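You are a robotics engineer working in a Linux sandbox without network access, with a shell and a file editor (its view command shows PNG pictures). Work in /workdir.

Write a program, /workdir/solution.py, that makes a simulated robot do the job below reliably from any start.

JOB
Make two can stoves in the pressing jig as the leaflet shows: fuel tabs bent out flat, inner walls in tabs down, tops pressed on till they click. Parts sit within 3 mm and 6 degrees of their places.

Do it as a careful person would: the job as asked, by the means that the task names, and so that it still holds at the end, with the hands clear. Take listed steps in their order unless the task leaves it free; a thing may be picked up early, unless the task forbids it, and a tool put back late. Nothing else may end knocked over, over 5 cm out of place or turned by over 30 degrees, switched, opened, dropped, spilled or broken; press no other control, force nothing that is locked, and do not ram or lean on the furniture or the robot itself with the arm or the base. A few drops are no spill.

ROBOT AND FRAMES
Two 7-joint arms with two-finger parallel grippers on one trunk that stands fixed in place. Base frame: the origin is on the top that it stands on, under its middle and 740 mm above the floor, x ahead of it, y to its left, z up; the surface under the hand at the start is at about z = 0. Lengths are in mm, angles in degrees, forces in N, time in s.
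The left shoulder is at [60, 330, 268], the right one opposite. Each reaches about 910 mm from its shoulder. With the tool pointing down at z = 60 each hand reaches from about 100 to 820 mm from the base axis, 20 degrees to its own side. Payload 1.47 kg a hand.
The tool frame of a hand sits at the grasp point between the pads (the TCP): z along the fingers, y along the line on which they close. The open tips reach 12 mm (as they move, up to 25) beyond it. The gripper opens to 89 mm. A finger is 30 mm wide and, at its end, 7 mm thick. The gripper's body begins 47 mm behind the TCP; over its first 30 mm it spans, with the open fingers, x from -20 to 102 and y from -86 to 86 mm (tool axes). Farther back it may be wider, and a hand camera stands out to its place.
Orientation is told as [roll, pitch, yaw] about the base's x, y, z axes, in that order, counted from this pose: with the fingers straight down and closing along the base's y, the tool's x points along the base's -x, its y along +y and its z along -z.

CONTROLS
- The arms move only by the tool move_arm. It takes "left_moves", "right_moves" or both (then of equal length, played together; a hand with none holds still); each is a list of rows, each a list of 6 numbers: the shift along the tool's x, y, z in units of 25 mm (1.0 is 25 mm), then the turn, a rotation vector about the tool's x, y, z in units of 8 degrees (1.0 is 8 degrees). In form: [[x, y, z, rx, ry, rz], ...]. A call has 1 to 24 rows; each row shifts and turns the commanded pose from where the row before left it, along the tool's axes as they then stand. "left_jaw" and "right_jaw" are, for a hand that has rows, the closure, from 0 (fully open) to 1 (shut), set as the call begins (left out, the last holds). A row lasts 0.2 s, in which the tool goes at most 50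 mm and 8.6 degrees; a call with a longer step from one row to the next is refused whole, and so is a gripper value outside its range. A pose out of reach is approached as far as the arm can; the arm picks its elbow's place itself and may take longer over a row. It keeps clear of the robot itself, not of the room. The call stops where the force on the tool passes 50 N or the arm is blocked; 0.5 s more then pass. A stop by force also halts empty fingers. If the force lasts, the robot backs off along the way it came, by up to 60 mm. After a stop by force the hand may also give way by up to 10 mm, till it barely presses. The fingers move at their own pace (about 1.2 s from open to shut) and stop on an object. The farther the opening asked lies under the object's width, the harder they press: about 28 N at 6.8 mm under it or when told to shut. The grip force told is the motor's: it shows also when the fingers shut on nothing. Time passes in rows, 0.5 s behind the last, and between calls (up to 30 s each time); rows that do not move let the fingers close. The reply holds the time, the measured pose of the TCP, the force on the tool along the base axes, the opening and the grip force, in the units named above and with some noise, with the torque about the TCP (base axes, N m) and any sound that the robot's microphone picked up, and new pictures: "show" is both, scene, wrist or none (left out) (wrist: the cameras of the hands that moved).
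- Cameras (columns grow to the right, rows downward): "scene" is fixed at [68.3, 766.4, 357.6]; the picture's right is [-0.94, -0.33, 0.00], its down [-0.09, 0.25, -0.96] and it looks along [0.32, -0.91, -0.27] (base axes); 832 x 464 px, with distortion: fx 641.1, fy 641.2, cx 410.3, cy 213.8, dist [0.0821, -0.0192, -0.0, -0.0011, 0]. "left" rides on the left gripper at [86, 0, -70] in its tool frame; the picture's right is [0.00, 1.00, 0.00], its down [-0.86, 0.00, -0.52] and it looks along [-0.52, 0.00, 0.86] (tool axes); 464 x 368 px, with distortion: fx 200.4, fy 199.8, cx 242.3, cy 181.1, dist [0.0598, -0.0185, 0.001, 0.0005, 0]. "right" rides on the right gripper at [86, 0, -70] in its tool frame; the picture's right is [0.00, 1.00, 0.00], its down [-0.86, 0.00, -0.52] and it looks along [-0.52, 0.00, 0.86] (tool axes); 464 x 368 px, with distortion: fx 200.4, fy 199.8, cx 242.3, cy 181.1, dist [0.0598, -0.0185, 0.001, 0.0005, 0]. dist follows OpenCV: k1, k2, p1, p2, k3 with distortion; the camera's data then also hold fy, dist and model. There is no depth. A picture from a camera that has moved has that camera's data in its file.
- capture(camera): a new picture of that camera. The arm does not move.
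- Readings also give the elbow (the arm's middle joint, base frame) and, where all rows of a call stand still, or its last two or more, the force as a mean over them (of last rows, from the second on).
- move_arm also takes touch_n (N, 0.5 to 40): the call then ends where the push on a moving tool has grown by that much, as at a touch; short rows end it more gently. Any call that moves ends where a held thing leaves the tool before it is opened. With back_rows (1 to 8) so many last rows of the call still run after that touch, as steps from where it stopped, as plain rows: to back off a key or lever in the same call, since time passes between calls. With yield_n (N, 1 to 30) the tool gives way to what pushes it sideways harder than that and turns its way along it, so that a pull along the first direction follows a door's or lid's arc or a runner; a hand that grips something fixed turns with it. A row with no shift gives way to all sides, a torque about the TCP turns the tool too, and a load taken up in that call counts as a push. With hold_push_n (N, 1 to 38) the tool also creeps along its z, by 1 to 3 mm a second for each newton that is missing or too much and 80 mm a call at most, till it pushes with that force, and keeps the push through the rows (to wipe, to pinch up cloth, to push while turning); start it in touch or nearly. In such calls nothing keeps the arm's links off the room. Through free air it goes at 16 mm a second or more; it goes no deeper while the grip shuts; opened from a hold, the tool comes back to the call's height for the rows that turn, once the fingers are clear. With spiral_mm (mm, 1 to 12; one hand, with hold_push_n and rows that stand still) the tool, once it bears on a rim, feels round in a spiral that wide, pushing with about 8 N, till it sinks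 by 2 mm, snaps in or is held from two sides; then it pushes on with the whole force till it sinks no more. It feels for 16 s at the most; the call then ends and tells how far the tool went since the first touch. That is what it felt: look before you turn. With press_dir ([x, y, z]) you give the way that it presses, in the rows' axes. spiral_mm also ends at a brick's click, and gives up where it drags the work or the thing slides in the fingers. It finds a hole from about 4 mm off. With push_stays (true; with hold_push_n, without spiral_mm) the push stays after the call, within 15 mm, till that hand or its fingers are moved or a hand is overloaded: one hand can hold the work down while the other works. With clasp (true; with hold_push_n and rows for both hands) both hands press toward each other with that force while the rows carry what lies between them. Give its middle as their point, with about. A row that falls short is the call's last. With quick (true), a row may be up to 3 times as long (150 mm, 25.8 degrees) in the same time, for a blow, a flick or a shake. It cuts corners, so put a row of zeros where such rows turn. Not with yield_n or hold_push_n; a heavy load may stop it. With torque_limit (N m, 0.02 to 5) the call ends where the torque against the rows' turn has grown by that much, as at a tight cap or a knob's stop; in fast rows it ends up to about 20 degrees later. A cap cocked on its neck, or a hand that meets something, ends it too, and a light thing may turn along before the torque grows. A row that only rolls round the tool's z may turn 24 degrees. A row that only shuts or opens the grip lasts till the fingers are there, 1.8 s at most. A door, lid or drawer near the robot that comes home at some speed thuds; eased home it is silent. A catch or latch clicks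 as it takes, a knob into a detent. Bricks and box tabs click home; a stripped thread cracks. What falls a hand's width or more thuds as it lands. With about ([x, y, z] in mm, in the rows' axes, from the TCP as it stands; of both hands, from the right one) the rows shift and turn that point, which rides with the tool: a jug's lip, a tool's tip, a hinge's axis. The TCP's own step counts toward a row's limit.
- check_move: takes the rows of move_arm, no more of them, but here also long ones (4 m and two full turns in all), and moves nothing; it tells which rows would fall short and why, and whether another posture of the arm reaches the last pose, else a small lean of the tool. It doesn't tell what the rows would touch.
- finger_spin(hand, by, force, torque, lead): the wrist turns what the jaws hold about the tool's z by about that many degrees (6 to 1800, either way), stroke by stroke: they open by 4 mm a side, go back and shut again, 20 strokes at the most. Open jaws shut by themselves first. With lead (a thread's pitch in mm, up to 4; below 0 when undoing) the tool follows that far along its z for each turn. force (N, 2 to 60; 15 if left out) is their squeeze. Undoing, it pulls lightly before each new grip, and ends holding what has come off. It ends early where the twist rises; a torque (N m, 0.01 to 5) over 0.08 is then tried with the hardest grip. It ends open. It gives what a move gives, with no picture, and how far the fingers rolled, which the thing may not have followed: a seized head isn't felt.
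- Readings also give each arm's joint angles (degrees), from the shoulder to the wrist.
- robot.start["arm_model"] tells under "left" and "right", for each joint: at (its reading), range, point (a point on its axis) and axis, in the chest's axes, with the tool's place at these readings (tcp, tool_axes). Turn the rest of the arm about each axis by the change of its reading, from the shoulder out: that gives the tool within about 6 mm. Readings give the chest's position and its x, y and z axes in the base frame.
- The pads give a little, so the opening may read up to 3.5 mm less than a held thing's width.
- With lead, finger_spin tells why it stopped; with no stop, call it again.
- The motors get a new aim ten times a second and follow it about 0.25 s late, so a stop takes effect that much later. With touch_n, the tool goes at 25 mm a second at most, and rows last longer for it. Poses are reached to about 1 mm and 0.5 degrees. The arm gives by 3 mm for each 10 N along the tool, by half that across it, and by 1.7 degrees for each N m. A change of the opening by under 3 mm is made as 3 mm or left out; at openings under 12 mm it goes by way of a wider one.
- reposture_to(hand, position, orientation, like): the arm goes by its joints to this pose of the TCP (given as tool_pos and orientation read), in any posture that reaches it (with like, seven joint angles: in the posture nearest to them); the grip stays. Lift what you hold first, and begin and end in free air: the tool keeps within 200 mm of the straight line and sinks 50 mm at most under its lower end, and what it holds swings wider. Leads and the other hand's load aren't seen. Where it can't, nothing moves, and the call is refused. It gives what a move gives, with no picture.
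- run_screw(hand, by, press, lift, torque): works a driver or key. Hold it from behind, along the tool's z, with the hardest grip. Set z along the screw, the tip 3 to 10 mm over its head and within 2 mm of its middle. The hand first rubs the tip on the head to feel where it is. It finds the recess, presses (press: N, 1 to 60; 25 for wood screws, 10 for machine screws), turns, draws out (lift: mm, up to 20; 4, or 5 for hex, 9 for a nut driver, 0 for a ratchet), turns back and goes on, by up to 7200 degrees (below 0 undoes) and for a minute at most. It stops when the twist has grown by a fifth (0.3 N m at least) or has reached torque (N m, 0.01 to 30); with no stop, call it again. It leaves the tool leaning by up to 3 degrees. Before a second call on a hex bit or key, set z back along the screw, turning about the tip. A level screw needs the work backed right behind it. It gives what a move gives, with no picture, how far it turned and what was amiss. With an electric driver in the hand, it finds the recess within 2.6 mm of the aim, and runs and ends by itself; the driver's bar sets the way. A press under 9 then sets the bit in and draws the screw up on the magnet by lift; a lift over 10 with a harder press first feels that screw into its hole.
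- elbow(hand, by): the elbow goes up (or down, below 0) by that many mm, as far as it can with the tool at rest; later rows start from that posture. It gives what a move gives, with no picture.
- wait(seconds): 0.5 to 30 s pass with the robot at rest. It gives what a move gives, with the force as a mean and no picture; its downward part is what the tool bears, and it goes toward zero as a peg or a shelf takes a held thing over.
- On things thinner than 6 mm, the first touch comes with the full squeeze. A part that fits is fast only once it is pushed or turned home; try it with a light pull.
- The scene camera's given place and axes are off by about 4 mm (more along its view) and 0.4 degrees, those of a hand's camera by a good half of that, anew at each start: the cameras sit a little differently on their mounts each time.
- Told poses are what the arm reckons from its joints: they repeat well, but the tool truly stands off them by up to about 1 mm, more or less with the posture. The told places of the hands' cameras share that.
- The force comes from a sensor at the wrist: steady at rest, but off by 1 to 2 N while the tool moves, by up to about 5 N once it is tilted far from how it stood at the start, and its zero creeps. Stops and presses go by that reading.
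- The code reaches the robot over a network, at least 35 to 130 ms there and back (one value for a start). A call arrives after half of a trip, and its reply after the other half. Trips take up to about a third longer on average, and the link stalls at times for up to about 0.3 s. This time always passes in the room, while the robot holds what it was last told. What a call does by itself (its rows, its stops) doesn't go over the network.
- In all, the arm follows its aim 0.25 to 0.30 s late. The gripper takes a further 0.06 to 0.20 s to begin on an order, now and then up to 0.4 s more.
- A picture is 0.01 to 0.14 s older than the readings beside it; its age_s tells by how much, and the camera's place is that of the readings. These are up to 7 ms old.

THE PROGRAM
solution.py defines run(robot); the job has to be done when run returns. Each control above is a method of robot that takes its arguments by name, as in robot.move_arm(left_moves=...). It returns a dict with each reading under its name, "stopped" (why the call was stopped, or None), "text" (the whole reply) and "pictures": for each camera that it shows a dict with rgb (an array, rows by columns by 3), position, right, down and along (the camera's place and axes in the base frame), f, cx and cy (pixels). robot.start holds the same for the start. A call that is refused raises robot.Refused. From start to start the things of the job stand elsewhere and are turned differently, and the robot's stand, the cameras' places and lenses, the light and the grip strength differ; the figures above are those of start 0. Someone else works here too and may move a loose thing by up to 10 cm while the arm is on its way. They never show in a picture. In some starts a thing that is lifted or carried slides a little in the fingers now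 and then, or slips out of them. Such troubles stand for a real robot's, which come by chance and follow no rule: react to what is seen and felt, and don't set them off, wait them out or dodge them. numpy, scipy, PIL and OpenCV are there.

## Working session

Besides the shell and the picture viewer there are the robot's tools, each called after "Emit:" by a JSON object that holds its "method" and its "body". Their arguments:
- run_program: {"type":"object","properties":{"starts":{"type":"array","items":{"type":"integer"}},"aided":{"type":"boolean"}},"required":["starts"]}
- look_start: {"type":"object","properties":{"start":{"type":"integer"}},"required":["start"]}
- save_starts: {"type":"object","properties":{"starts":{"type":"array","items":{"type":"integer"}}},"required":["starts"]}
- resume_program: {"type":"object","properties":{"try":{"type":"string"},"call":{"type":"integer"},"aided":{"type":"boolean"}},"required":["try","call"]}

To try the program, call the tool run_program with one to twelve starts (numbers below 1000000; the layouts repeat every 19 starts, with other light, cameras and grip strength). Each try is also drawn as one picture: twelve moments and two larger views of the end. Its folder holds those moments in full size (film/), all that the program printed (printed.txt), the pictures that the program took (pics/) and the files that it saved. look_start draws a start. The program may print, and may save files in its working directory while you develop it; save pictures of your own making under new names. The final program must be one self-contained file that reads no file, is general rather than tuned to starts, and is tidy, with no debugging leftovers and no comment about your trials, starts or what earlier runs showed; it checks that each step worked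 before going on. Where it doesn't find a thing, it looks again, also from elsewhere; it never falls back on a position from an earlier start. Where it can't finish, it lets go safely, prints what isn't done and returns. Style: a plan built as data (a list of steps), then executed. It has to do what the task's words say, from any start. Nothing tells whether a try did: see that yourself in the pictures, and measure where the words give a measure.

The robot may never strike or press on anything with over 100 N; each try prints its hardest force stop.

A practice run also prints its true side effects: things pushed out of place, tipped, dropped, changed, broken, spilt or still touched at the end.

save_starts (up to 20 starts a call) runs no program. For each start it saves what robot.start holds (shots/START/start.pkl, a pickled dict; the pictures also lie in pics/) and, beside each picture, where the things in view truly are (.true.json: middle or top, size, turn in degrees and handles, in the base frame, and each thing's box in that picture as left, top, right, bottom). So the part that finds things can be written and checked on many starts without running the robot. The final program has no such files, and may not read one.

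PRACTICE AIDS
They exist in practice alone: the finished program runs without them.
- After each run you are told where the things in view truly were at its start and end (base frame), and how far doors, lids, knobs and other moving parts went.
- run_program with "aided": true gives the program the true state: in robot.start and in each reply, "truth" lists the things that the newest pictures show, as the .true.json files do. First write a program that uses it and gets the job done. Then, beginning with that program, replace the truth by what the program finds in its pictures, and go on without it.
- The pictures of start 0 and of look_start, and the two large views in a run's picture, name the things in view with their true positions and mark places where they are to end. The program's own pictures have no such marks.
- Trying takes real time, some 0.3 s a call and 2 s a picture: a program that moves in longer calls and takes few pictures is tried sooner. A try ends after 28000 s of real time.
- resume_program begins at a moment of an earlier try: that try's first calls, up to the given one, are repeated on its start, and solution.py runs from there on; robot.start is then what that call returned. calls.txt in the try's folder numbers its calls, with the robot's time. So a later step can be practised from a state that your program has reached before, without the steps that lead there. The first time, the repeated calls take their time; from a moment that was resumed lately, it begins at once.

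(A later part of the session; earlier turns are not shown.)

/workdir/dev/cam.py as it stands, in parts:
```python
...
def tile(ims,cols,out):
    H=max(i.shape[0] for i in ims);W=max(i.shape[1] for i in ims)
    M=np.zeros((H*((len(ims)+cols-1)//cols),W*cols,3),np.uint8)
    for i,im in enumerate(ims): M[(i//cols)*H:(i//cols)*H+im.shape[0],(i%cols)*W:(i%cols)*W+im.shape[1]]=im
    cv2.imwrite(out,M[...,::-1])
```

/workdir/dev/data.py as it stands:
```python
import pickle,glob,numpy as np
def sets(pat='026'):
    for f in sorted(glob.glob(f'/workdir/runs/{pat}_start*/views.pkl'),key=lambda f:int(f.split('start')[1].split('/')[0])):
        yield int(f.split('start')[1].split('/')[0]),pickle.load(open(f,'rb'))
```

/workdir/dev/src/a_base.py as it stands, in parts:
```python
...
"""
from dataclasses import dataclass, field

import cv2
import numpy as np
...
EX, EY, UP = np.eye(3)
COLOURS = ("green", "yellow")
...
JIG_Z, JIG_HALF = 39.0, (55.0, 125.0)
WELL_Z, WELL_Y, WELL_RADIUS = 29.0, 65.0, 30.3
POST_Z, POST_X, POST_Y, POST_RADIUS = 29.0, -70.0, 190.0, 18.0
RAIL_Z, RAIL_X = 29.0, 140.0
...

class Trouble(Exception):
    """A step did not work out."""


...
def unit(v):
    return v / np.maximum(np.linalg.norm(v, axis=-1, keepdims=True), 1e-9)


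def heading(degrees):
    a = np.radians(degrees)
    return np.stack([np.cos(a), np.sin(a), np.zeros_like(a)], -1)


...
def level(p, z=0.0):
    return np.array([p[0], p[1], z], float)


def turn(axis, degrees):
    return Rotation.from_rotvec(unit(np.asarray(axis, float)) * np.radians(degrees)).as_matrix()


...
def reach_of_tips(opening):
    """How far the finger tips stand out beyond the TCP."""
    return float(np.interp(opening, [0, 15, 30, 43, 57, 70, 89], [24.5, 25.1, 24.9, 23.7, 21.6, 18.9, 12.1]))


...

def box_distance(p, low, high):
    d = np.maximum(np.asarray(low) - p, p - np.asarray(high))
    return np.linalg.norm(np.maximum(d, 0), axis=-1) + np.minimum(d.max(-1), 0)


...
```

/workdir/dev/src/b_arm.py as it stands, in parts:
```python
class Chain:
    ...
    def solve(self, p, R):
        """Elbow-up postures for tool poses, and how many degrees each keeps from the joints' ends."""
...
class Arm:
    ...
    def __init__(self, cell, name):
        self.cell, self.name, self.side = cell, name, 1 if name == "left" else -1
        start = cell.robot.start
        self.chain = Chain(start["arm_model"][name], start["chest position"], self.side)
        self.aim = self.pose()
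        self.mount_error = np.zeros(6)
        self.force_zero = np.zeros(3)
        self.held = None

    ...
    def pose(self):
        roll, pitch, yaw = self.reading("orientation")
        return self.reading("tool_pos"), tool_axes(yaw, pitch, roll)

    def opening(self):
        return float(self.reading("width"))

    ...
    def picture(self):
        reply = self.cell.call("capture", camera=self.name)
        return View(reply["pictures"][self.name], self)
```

View /workdir/pics/t.png

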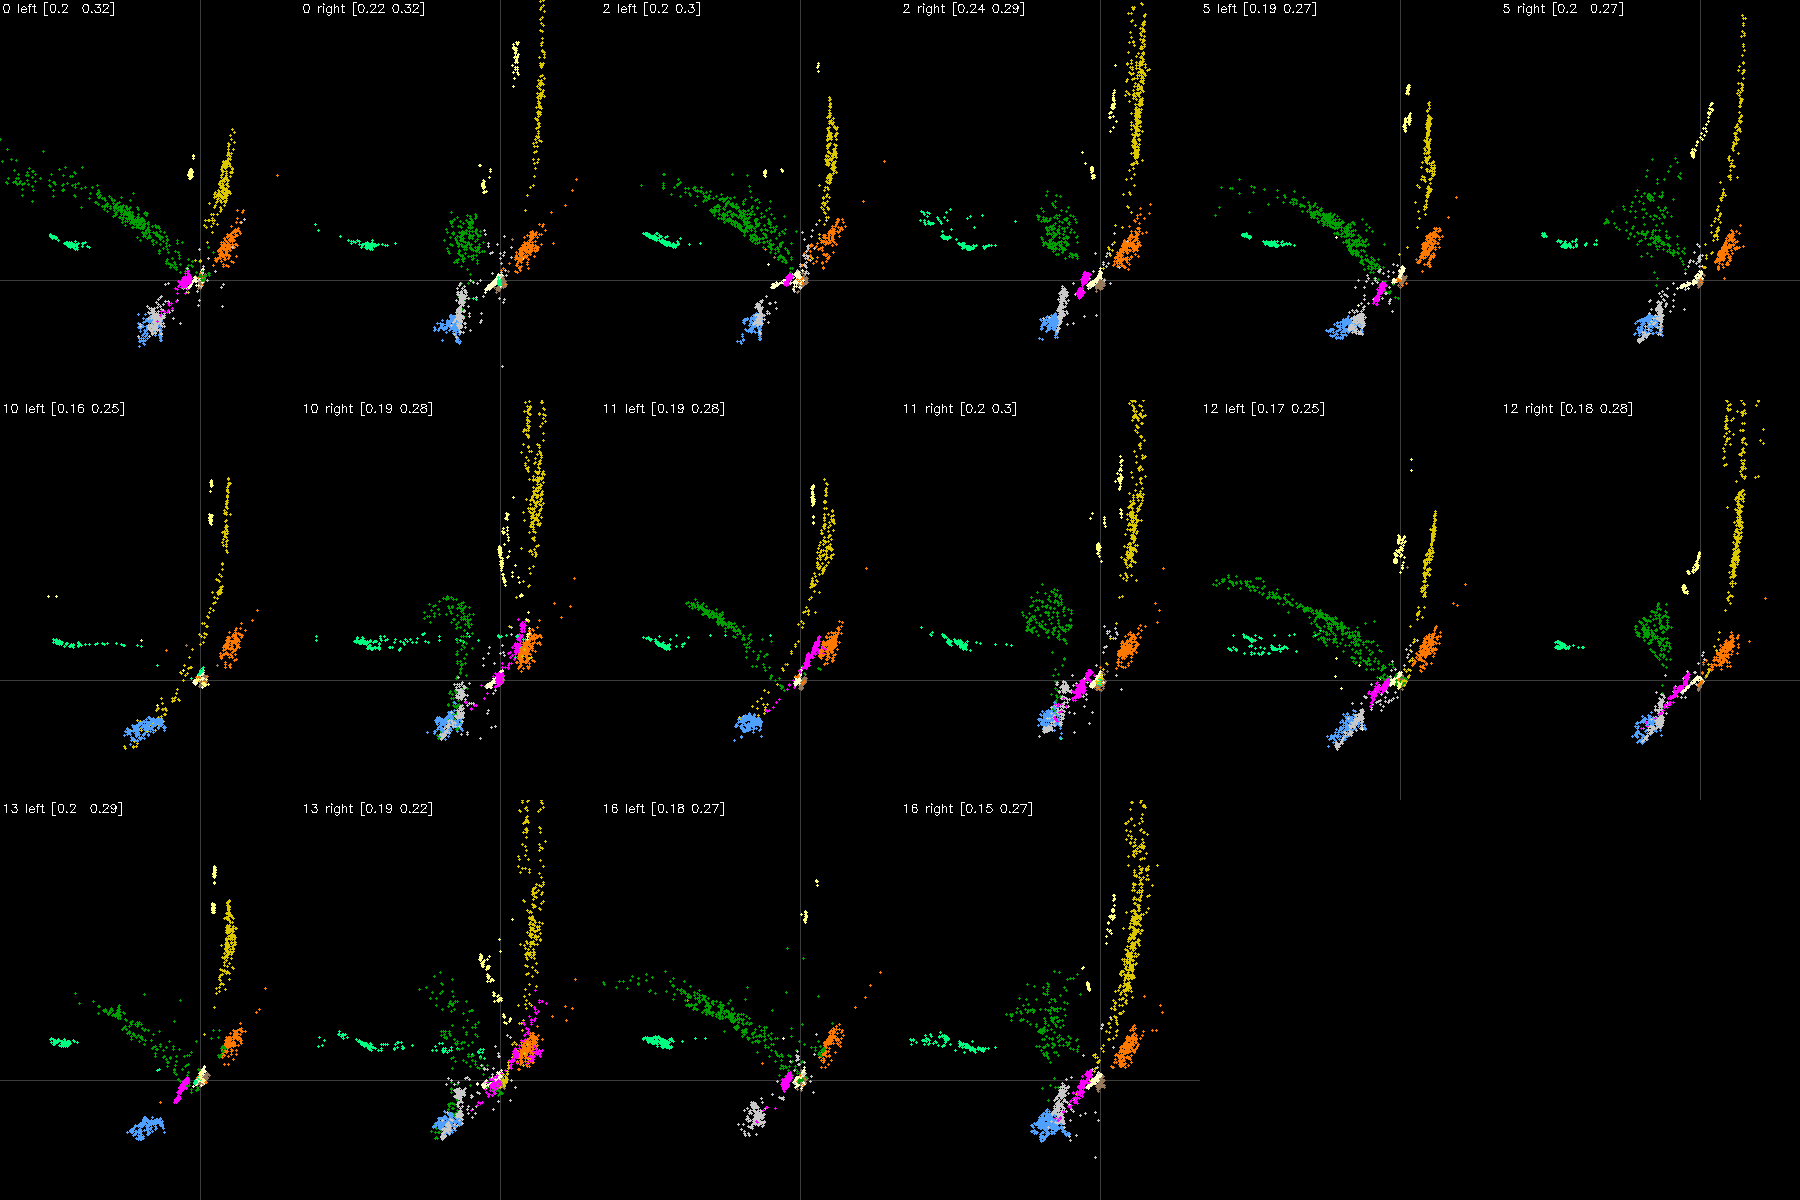

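```bash
cd /workdir/dev
cat > src/c_sight.py <<'E'
class View:
    """A hand camera's picture. Colours are told by their tint: log(R/G) and log(G/B), less the wood's."""

    def __init__(self, picture, arm, tool_pose, opening):
        self.arm = arm
        self.place = np.array(picture["position"], float)
        self.axes = np.array([picture["right"], picture["down"], picture["along"]], float).T
        self.focal = np.array([picture["f"], picture["fy"]])
        self.centre = np.array([picture["cx"], picture["cy"]])
        self.lens = picture["dist"]
        self.rgb = cv2.GaussianBlur(picture["rgb"].astype(np.float32), (0, 0), 0.7) + 6
        logs = np.log(cv2.GaussianBlur(self.rgb, (0, 0), 0.7))
        self.tint = logs[..., :2] - logs[..., 1:]
        self.clear = np.zeros(self.rgb.shape[:2], np.uint8)
        self.clear[3:-40, 3:-3] = 1
        for finger in finger_pieces(opening):
            self.cover(tool_pose[0] + finger @ tool_pose[1].T)

    def eye(self, mount_error=None):
        error = self.arm.mount_error if mount_error is None else mount_error
        return self.place + self.axes @ error[:3], self.axes @ Rotation.from_rotvec(np.radians(error[3:])).as_matrix()

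    def project(self, points, mount_error=None):
        place, axes = self.eye(mount_error)
        local = (points - place) @ axes
        x, y = np.moveaxis(np.clip(local[..., :2] / np.maximum(local[..., 2:], 1), -1.7, 1.7), -1, 0)
        k1, k2, p1, p2, k3 = self.lens
        r2 = np.minimum(x * x + y * y, 2.6)
        bend = 1 + r2 * (k1 + r2 * (k2 + r2 * k3))
        return self.centre + self.focal * np.stack([x * bend + 2 * p1 * x * y + p2 * (r2 + 2 * x * x),
                                                    y * bend + 2 * p2 * x * y + p1 * (r2 + 2 * y * y)], -1)

    def cover(self, points):
        """Marks what a convex thing hides."""
        hull = cv2.convexHull(self.project(points.reshape(-1, 3)).round().astype(np.int32))
        cv2.fillConvexPoly(self.clear, hull, 0)
        cv2.polylines(self.clear, [hull], True, 0, 5)

    @cached_property
    def classes(self):
        """For each pixel, how surely it is green paint, yellow paint, bare metal and the jig's orange."""
        a, b = np.moveaxis(self.tint - self.arm.wood_tint, -1, 0)
        paint, green = ramp(b - 1.15 * a, 0.1, 0.26), ramp(-a - 0.2 * b, -0.04, 0.04)
        return np.stack([paint * green, paint * (1 - green), (1 - paint) * ramp(-a - b, 0.14, 0.3),
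                         (1 - paint) * ramp(a + b, 0.1, 0.22)], -1)

    def pixels(self, image, points):
        """The image's values at these points of the room, and whether the camera has them in sight."""
        uv = self.project(points)
        column = np.clip(uv[..., 0] + 0.5, 0, image.shape[1] - 1).astype(int)
        row = np.clip(uv[..., 1] + 0.5, 0, image.shape[0] - 1).astype(int)
        return image[row, column], self.clear[row, column]

    def find_edges(self, uv, outward, steps, reach):
        """Searches across an outline for the expected steps in tint. Gives their offsets and strengths."""
        offsets = np.arange(-reach - 1, reach + 1.1, 0.5)
        line = uv[:, None] + offsets[:, None] * outward[:, None]
        along = outward[:, None, ::-1] * [1, -1]
        maps = [(line + side * along).astype(np.float32) for side in (0, -1.2, 1.2)]
        rgb = sum(cv2.remap(self.rgb, at, None, cv2.INTER_LINEAR, borderMode=cv2.BORDER_REPLICATE) for at in maps)
        fall = (rgb[:, :-4] - rgb[:, 4:]) / rgb.mean(1, keepdims=True)
        tint = np.sum((fall[..., :2] - fall[..., 1:]) * unit(steps)[:, None], -1)
        strength = np.maximum(tint + 0.2 * np.abs(fall.mean(-1)), 0)
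        offsets, index = offsets[2:-2], np.arange(len(uv))
        best = np.clip(np.argmax(strength * (1 - 0.5 * (offsets / reach) ** 2), 1), 1, len(offsets) - 2)
        before, peak, after = (strength[index, best + i] for i in (-1, 0, 1))
        shift = np.clip((after - before) / np.maximum(4 * peak - 2 * before - 2 * after, 1e-6), -1, 1)
        seen = cv2.remap(self.clear, maps[0], None, cv2.INTER_NEAREST).min(1)
        return offsets[best] + shift / 2, peak * seen, seen


def fit_edges(views, outline, project, x, spread, reaches):
    """Shifts the numbers x till a model's outline lies on the edges in the views.

    outline(view, x) gives model points, their tangents, points on their inner side and the steps in tint.
    Gives x, the share of the outline in sight that was found, and the uncertainty left in x.
    """
    x, start, spread = np.array(x, float), np.array(x, float), np.asarray(spread, float)
    for reach in reaches:
        slopes, offsets, strengths, in_sight = [], [], [], 0
        for view in views:
            points, tangents, inner, steps = outline(view, x)
            uv = project(view, points, x)
            outward = unit(project(view, points + 0.3 * unit(tangents), x) - uv)[:, ::-1] * [1, -1]
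            outward *= np.sign(np.sum(outward * (uv - project(view, inner, x)), 1, keepdims=True))
            offset, strength, seen = view.find_edges(uv, outward, steps, reach)
            slopes.append([np.sum((project(view, points, x + d) - uv) * outward, 1) * 100 for d in np.eye(len(x)) / 100])
            offsets.append(offset)
            strengths.append(strength)
            in_sight += int(seen.sum())
        J, offsets, trust = np.hstack(slopes).T, np.concatenate(offsets), ramp(np.concatenate(strengths), 0.015, 0.09)
        step = np.zeros(len(x))
        for width in (reach, reach / 2, reach / 3, reach / 4):
            weight = trust / (1 + ((offsets - J @ step) / max(width, 0.5)) ** 2) ** 2 / 2
            normal = J.T * weight @ J + np.diag(spread ** -2.0)
            step = np.linalg.solve(normal, J.T @ (weight * offsets) + (start - x) / spread ** 2)
        x += step
    found = np.sum((np.abs(offsets - J @ step) < 1.0) & (trust > 0.15))
    return x, found / max(in_sight, 20), np.sqrt(np.diag(np.linalg.inv(normal)))


def plan_view(views, z):
    """The views' classes laid on a level plane and averaged, with the place of each cell."""
    x, y = np.meshgrid(np.arange(20, 640, MAP_CELL), np.arange(-640, 640, MAP_CELL), indexing="ij")
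    places = np.stack([x, y, np.full_like(x, z)], -1).astype(float)
    total, count = 0, 0
    for view in views:
        classes, seen = view.pixels(view.classes, places)
        weight = seen * unit(view.place - places)[..., 2] ** 2
        total, count = total + classes * weight[..., None], count + weight
    return (total / np.maximum(count, 0.3)[..., None]).astype(np.float32), places


@dataclass
class Jig:
    """Where the jig stands, and with it the board."""
    middle: np.ndarray
    yaw: float
    green_side: int

    @property
    def axes(self):
        return turn(UP, self.yaw)

    def point(self, x, y, z):
        return self.middle + np.stack(np.broadcast_arrays(x, y, z), -1) @ self.axes.T

    def side(self, colour):
        return self.green_side if colour == "green" else -self.green_side

    def well(self, colour):
        return self.point(0, self.side(colour) * WELL_Y, WELL_Z)

    @classmethod
    def search(cls, views):
        """The best match for the jig's orange top and its two labels, or None."""
        classes, places = plan_view(views, JIG_Z)
        x, y = np.meshgrid(*[np.arange(-160, 161, MAP_CELL)] * 2, indexing="ij")
        best, found = 0.9, None
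        for yaw in range(-40, 41, 4):
            local = np.stack([x, y, 0 * x], -1) @ turn(UP, yaw)
            outside = np.max(np.abs(local[..., :2]) - JIG_HALF, -1)
            top, border = outside < 0, (outside > 0) & (outside < 22)
            labels = [np.max(np.abs(local[..., :2] - (LABEL_X, side * WELL_Y)) - LABEL_HALF, -1) < 1 for side in (1, -1)]
            orange = cv2.filter2D(classes[..., 3], -1, top / top.sum() - border / border.sum())
            paint = [cv2.filter2D(classes[..., :2].copy(), -1, label / label.sum()) for label in labels]
            for side in (1, -1):
                match = orange + (paint[::side][0][..., 0] + paint[::side][1][..., 1]) / 2
                if match.max() > best:
                    best, found = match.max(), cls(level(places.reshape(-1, 3)[match.argmax()]), float(yaw), side)
        return found

    def outline(self):
        edges = [rectangle((0, 0), JIG_HALF, 5.0, TINTS["orange"])]
        edges += [rectangle((LABEL_X, self.side(c) * WELL_Y), LABEL_HALF, 2.5, TINTS[c] - TINTS["orange"]) for c in COLOURS]
        return [np.vstack(column) for column in zip(*edges)]

    def refit(self, views, reaches=(5, 3, 2, 2), spread=3.0, calibrate=False):
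        """Fits the jig's place, and if asked the error in the mount of the camera that took the views."""
        def project(view, points, x):
            return view.project(level(x) + points @ turn(UP, x[2]).T, x[3:] if calibrate else None)

        edges, start, spreads = self.outline(), [*self.middle[:2], self.yaw], [spread, spread, spread / 2]
        if calibrate:
            start, spreads = [*start, *views[0].arm.mount_error], spreads + [2.5] * 3 + [0.4] * 3
        x, found, _ = fit_edges(views, lambda view, x: edges, project, start, spreads, reaches)
        if found > 0.55:
            self.middle, self.yaw = level(x), x[2]
            if calibrate:
                views[0].arm.mount_error = x[3:]
        return found


def rectangle(middle, half, spacing, tint):
    """The outline of a rectangle on the jig's top, for fit_edges."""
    corners = np.array([[*(np.multiply(half, signs) + middle), JIG_Z] for signs in ((1, 1), (-1, 1), (-1, -1), (1, -1))])
    points, tangents = [], []
    for a, b in zip(corners, np.roll(corners, -1, 0)):
        length = np.linalg.norm(b - a)
        for along in np.linspace(3, length - 3, int(length / spacing)):
            points.append(a + (b - a) * along / length)
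            tangents.append(b - a)
    return points, tangents, [corners.mean(0)] * len(points), [tint] * len(points)


E
python3 - <<'E'
s=open('src/a_base.py').read()
s=s.replace('''from dataclasses import dataclass, field
''','''from dataclasses import dataclass
from functools import cached_property
''')
s=s.replace('''POST_Z, POST_X''','''LABEL_X, LABEL_HALF = -44.0, (7.0, 22.0)
POST_Z, POST_X''',1)
s=s.replace('''

class Trouble''','''
MAP_CELL = 4
TINTS = {"green": np.array([-0.45, 0.25]), "yellow": np.array([0.12, 0.7]),
         "metal": np.array([-0.22, -0.2]), "orange": np.array([0.14, 0.16])}


class Trouble''',1)
s=s.replace('''def heading(''','''def ramp(x, low, high):
    return np.clip((x - low) / (high - low), 0, 1)


def heading(''')
s=s.replace('''def box_distance''','''def finger_pieces(opening):
    """Convex pieces that hold the fingers and their links, in the tool's axes."""
    tip, half = reach_of_tips(opening), opening / 2
    pad = [(x, half + out, tip - back) for x in (-16, 16) for out, back in ((-1, -1), (8, -1), (-1, 44), (17, 44))]
    link = [(x, y, z) for x in (-18, 18) for y, z in ((half, tip - 40), (half + 30, tip - 42), (half + 48, -40), (5, -47))]
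    return [np.array(piece) * [1, side, 1] for piece in (pad, link) for side in (-1, 1)]


def box_distance''')
open('src/a_base.py','w').write(s)
s=open('src/b_arm.py').read()
s=s.replace('''return View(reply["pictures"][self.name], self)''','''return View(reply["pictures"][self.name], self, self.pose(), self.opening())''')
s=s.replace('''        self.force_zero = np.zeros(3)
''','''        self.wood_tint = np.zeros(2)
        self.force_zero = np.zeros(3)
''')
open('src/b_arm.py','w').write(s)
E
cat > vt.py <<'E'
import glob,types,numpy as np,cv2,data,cam,time
for f in ('a_base','c_sight','d_parts'):
    try: exec(open(f'/workdir/dev/src/{f}.py').read())
    except FileNotFoundError: pass
def views_of(d):
    arms={n:types.SimpleNamespace(name=n,mount_error=np.zeros(6),wood_tint=np.zeros(2)) for n in('left','right')}
    vs=[]
    for v in d['views']:
        V=View(v['pic'],arms[v['arm']],v['pose'],v['opening']); V.tag=v['tag']; V.truth=v.get('truth'); V.raw=v['pic']['rgb']; vs.append(V)
    for a in arms.values(): a.wood_tint=np.median(np.vstack([v.tint[v.clear>0] for v in vs if v.arm is a and v.tag=='survey']),0)
    return arms,vs
def prepared(d,verbose=False):
    arms,vs=views_of(d); t=time.time()
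    jig=Jig.search([v for v in vs if v.tag=='survey']); T=np.array(d['truth']['pressing jig']['centre'])
    if verbose: print('search',(jig.middle-T)[:2],jig.yaw,jig.green_side,round(time.time()-t,2))
    for a in arms.values():
        f=jig.refit([v for v in vs if v.tag=='jig' and v.arm is a],(12,8,5,3,2,2,2),10,True)
        if verbose: print('  ',a.name,round(f,2),(jig.middle-T)[:2].round(2),round(jig.yaw,2),a.mount_error.round(2))
    return arms,vs,jig
def draw(im,uv,col=(255,0,255),k=1):
    for u in uv: cv2.circle(im,(int((u[0]+.5)*k*16-8),int((u[1]+.5)*k*16-8)),12,col,-1,cv2.LINE_AA,4)
E
python3 - <<'E'
from vt import *
for n,d in data.sets():
    print(n); arms,vs,jig=prepared(d,True)
    if n==0:
        ims=[]
        for v in vs:
            if v.tag=='jig':
                im=v.raw.copy(); im[v.clear==0]//=2; im[v.clear==0,2]+=60; draw(im,v.project(jig.middle+jig.outline()[0]@jig.axes.T)); ims.append(im)
        cam.tile(ims,4,'/workdir/pics/t.png')
E
```

```text
0
search [ 1. -1.] 0.0 1 0.3
   left 0.87 [1.53 0.2 ] -0.15 [ 0.53 -0.01 -0.36  0.04  0.01  0.07]
   right 0.8 [ 0.96 -0.21] 0.3 [-0.18  0.52 -1.96 -0.1   0.21 -0.13]
2
search [ 1. -1.] 0.0 1 0.3
   left 0.79 [1.14 0.88] 0.16 [-0.56 -2.04  3.28 -0.16 -0.01  0.05]
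   right 0.81 [-0.09  0.37] -0.02 [-0.37 -0.35  1.23 -0.07  0.19 -0.07]
5
search [-1.  1.] 0.0 1 0.3
   left 0.82 [-0.1  -0.41] 0.14 [-0.51  0.4   1.22 -0.23  0.01 -0.04]
   right 0.83 [0.59 0.69] 0.26 [ 0.58  3.22  0.37  0.04  0.02 -0.07]
10
search [3. 1.] 0.0 1 0.28
   left 0.84 [-0.2  -0.66] -0.1 [ 3.32  0.52 -3.61 -0.2  -0.2   0.05]
   right 0.85 [0.9  0.04] 0.21 [-0.03  0.54 -5.7  -0.04 -0.07 -0.13]
11
search [1. 3.] 0.0 1 0.29
   left 0.9 [1.65 1.38] -0.1 [-0.18 -0.08 -2.11  0.28 -0.19  0.41]
   right 0.84 [0.06 0.24] 0.25 [ 0.07  0.38 -3.72 -0.09  0.27 -0.11]
12
search [ 1. -1.] 0.0 1 0.29
   left 0.83 [ 1.07 -0.5 ] 0.05 [ 1.47 -1.01  3.73 -0.11 -0.19  0.08]
   right 0.83 [1.36 0.55] 0.22 [ 0.23  0.57  0.58  0.22 -0.06 -0.36]
13
search [5. 1.] 0.0 1 0.3
   left 0.82 [0.39 0.27] 0.04 [ 1.11 -0.86  0.76 -0.13 -0.23 -0.15]
   right 0.83 [1.29 0.34] 0.21 [-2.75  0.35 -0.42 -0.12 -0.09 -0.31]
16
search [1. 3.] 0.0 1 0.28
   left 0.82 [ 0.53 -0.14] 0.01 [-2.31 -1.47 -0.81 -0.2  -0.03 -0.03]
   right 0.82 [-0.02  0.57] 0.09 [ 0.1   0.97 -1.56 -0.02 -0.15  0.21]
```

View /workdir/pics/t.png

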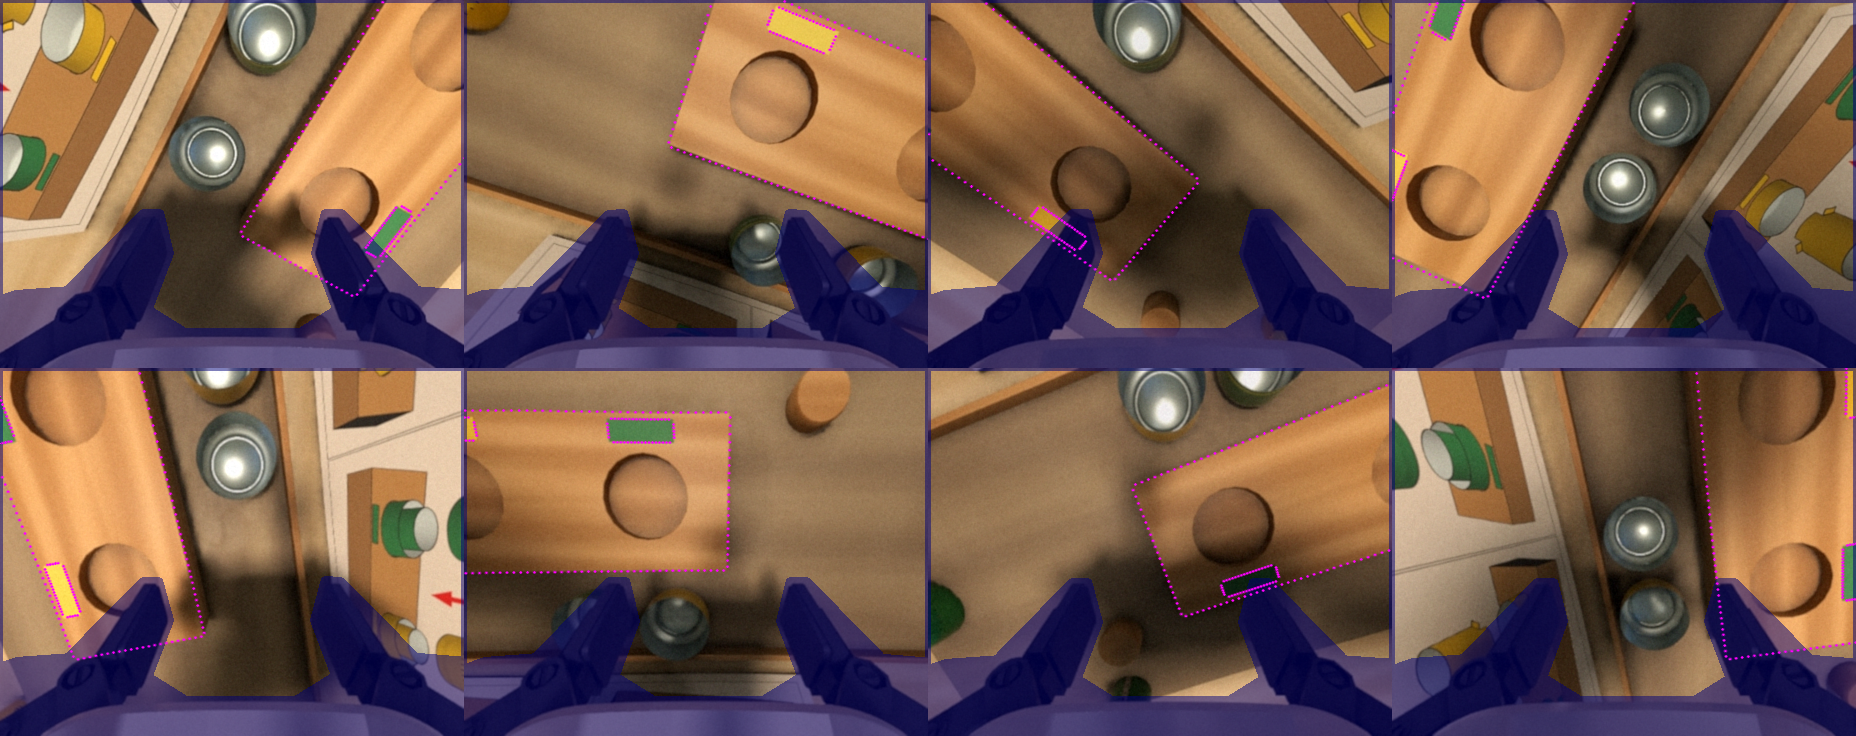

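```bash
cd /workdir/dev && cat > /tmp/t.py <<'E'
import sys; sys.path.insert(0,'/workdir/dev')
from vt import *
import collections
res=collections.defaultdict(list)
for n,d in data.sets():
    arms,vs,jig=prepared(d)
    for a in arms.values():
        jig.refit([v for v in vs if v.tag=='jig' and v.arm is a],(3,2,2),10,True)
        P,T,I,S=jig.outline()
        for v in vs:
            if v.tag!='jig' or v.arm is not a: continue
            W=lambda X:jig.middle+X@jig.axes.T
            uv=v.project(W(P)); o=unit(v.project(W(P+.3*unit(T)))-uv)[:,::-1]*[1,-1]; o*=np.sign(np.sum(o*(uv-v.project(W(I))),1,keepdims=True))
            off,st,seen=v.find_edges(uv,o,S,3)
            N=np.cross(unit(T),UP); N*=np.sign(np.sum(N*(P-I),1,keepdims=True)); sc=np.sum((v.project(W(P+N))-uv)*o,1)
            face=np.sum((v.place-W(P))*N,1)>0
            for i in np.where(st>.03)[0]: res[(int(I[i][1]),tuple(N[i].round().astype(int)[:2].tolist()),bool(face[i]) and I[i][1]==0)].append((off[i]/sc[i],st[i]))
for k in sorted(res): r=np.array(res[k]); print(k,len(r),np.percentile(r[:,0],[10,25,50,75,90]).round(2),np.median(r[:,1]).round(2))
E
python3 /tmp/t.py
```

```text
(-65, (-1, 0), False) 391 [-0.03  0.07  0.41  0.74  0.8 ] 0.24
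(-65, (0, -1), np.False_) 85 [-0.18 -0.07  0.01  0.25  0.62] 0.28
(-65, (0, 1), False) 206 [-0.39 -0.12  0.08  0.25  0.41] 0.3
(-65, (1, 0), np.False_) 494 [-0.18 -0.08  0.02  0.13  0.25] 0.3
(0, (-1, 0), False) 1234 [-0.52 -0.26 -0.09  0.05  0.28] 0.13
(0, (-1, 0), np.True_) 188 [0.6  1.49 1.85 2.01 2.14] 0.06
(0, (0, -1), False) 328 [-0.57 -0.14  0.09  0.33  0.69] 0.13
(0, (0, 1), False) 591 [-0.42 -0.13  0.06  0.27  0.54] 0.12
(0, (1, 0), False) 1086 [-0.33 -0.16 -0.01  0.19  0.39] 0.14
(0, (1, 0), np.True_) 1005 [-0.35  0.12  1.04  1.51  1.86] 0.07
(65, (-1, 0), False) 460 [-0.19 -0.08 -0.01  0.13  0.25] 0.44
(65, (0, -1), False) 226 [-0.58 -0.22 -0.03  0.1   0.3 ] 0.45
(65, (0, 1), np.False_) 146 [-0.42 -0.31 -0.17 -0.06  0.08] 0.43
(65, (1, 0), np.False_) 663 [-0.36 -0.24 -0.1  -0.    0.05] 0.44
```

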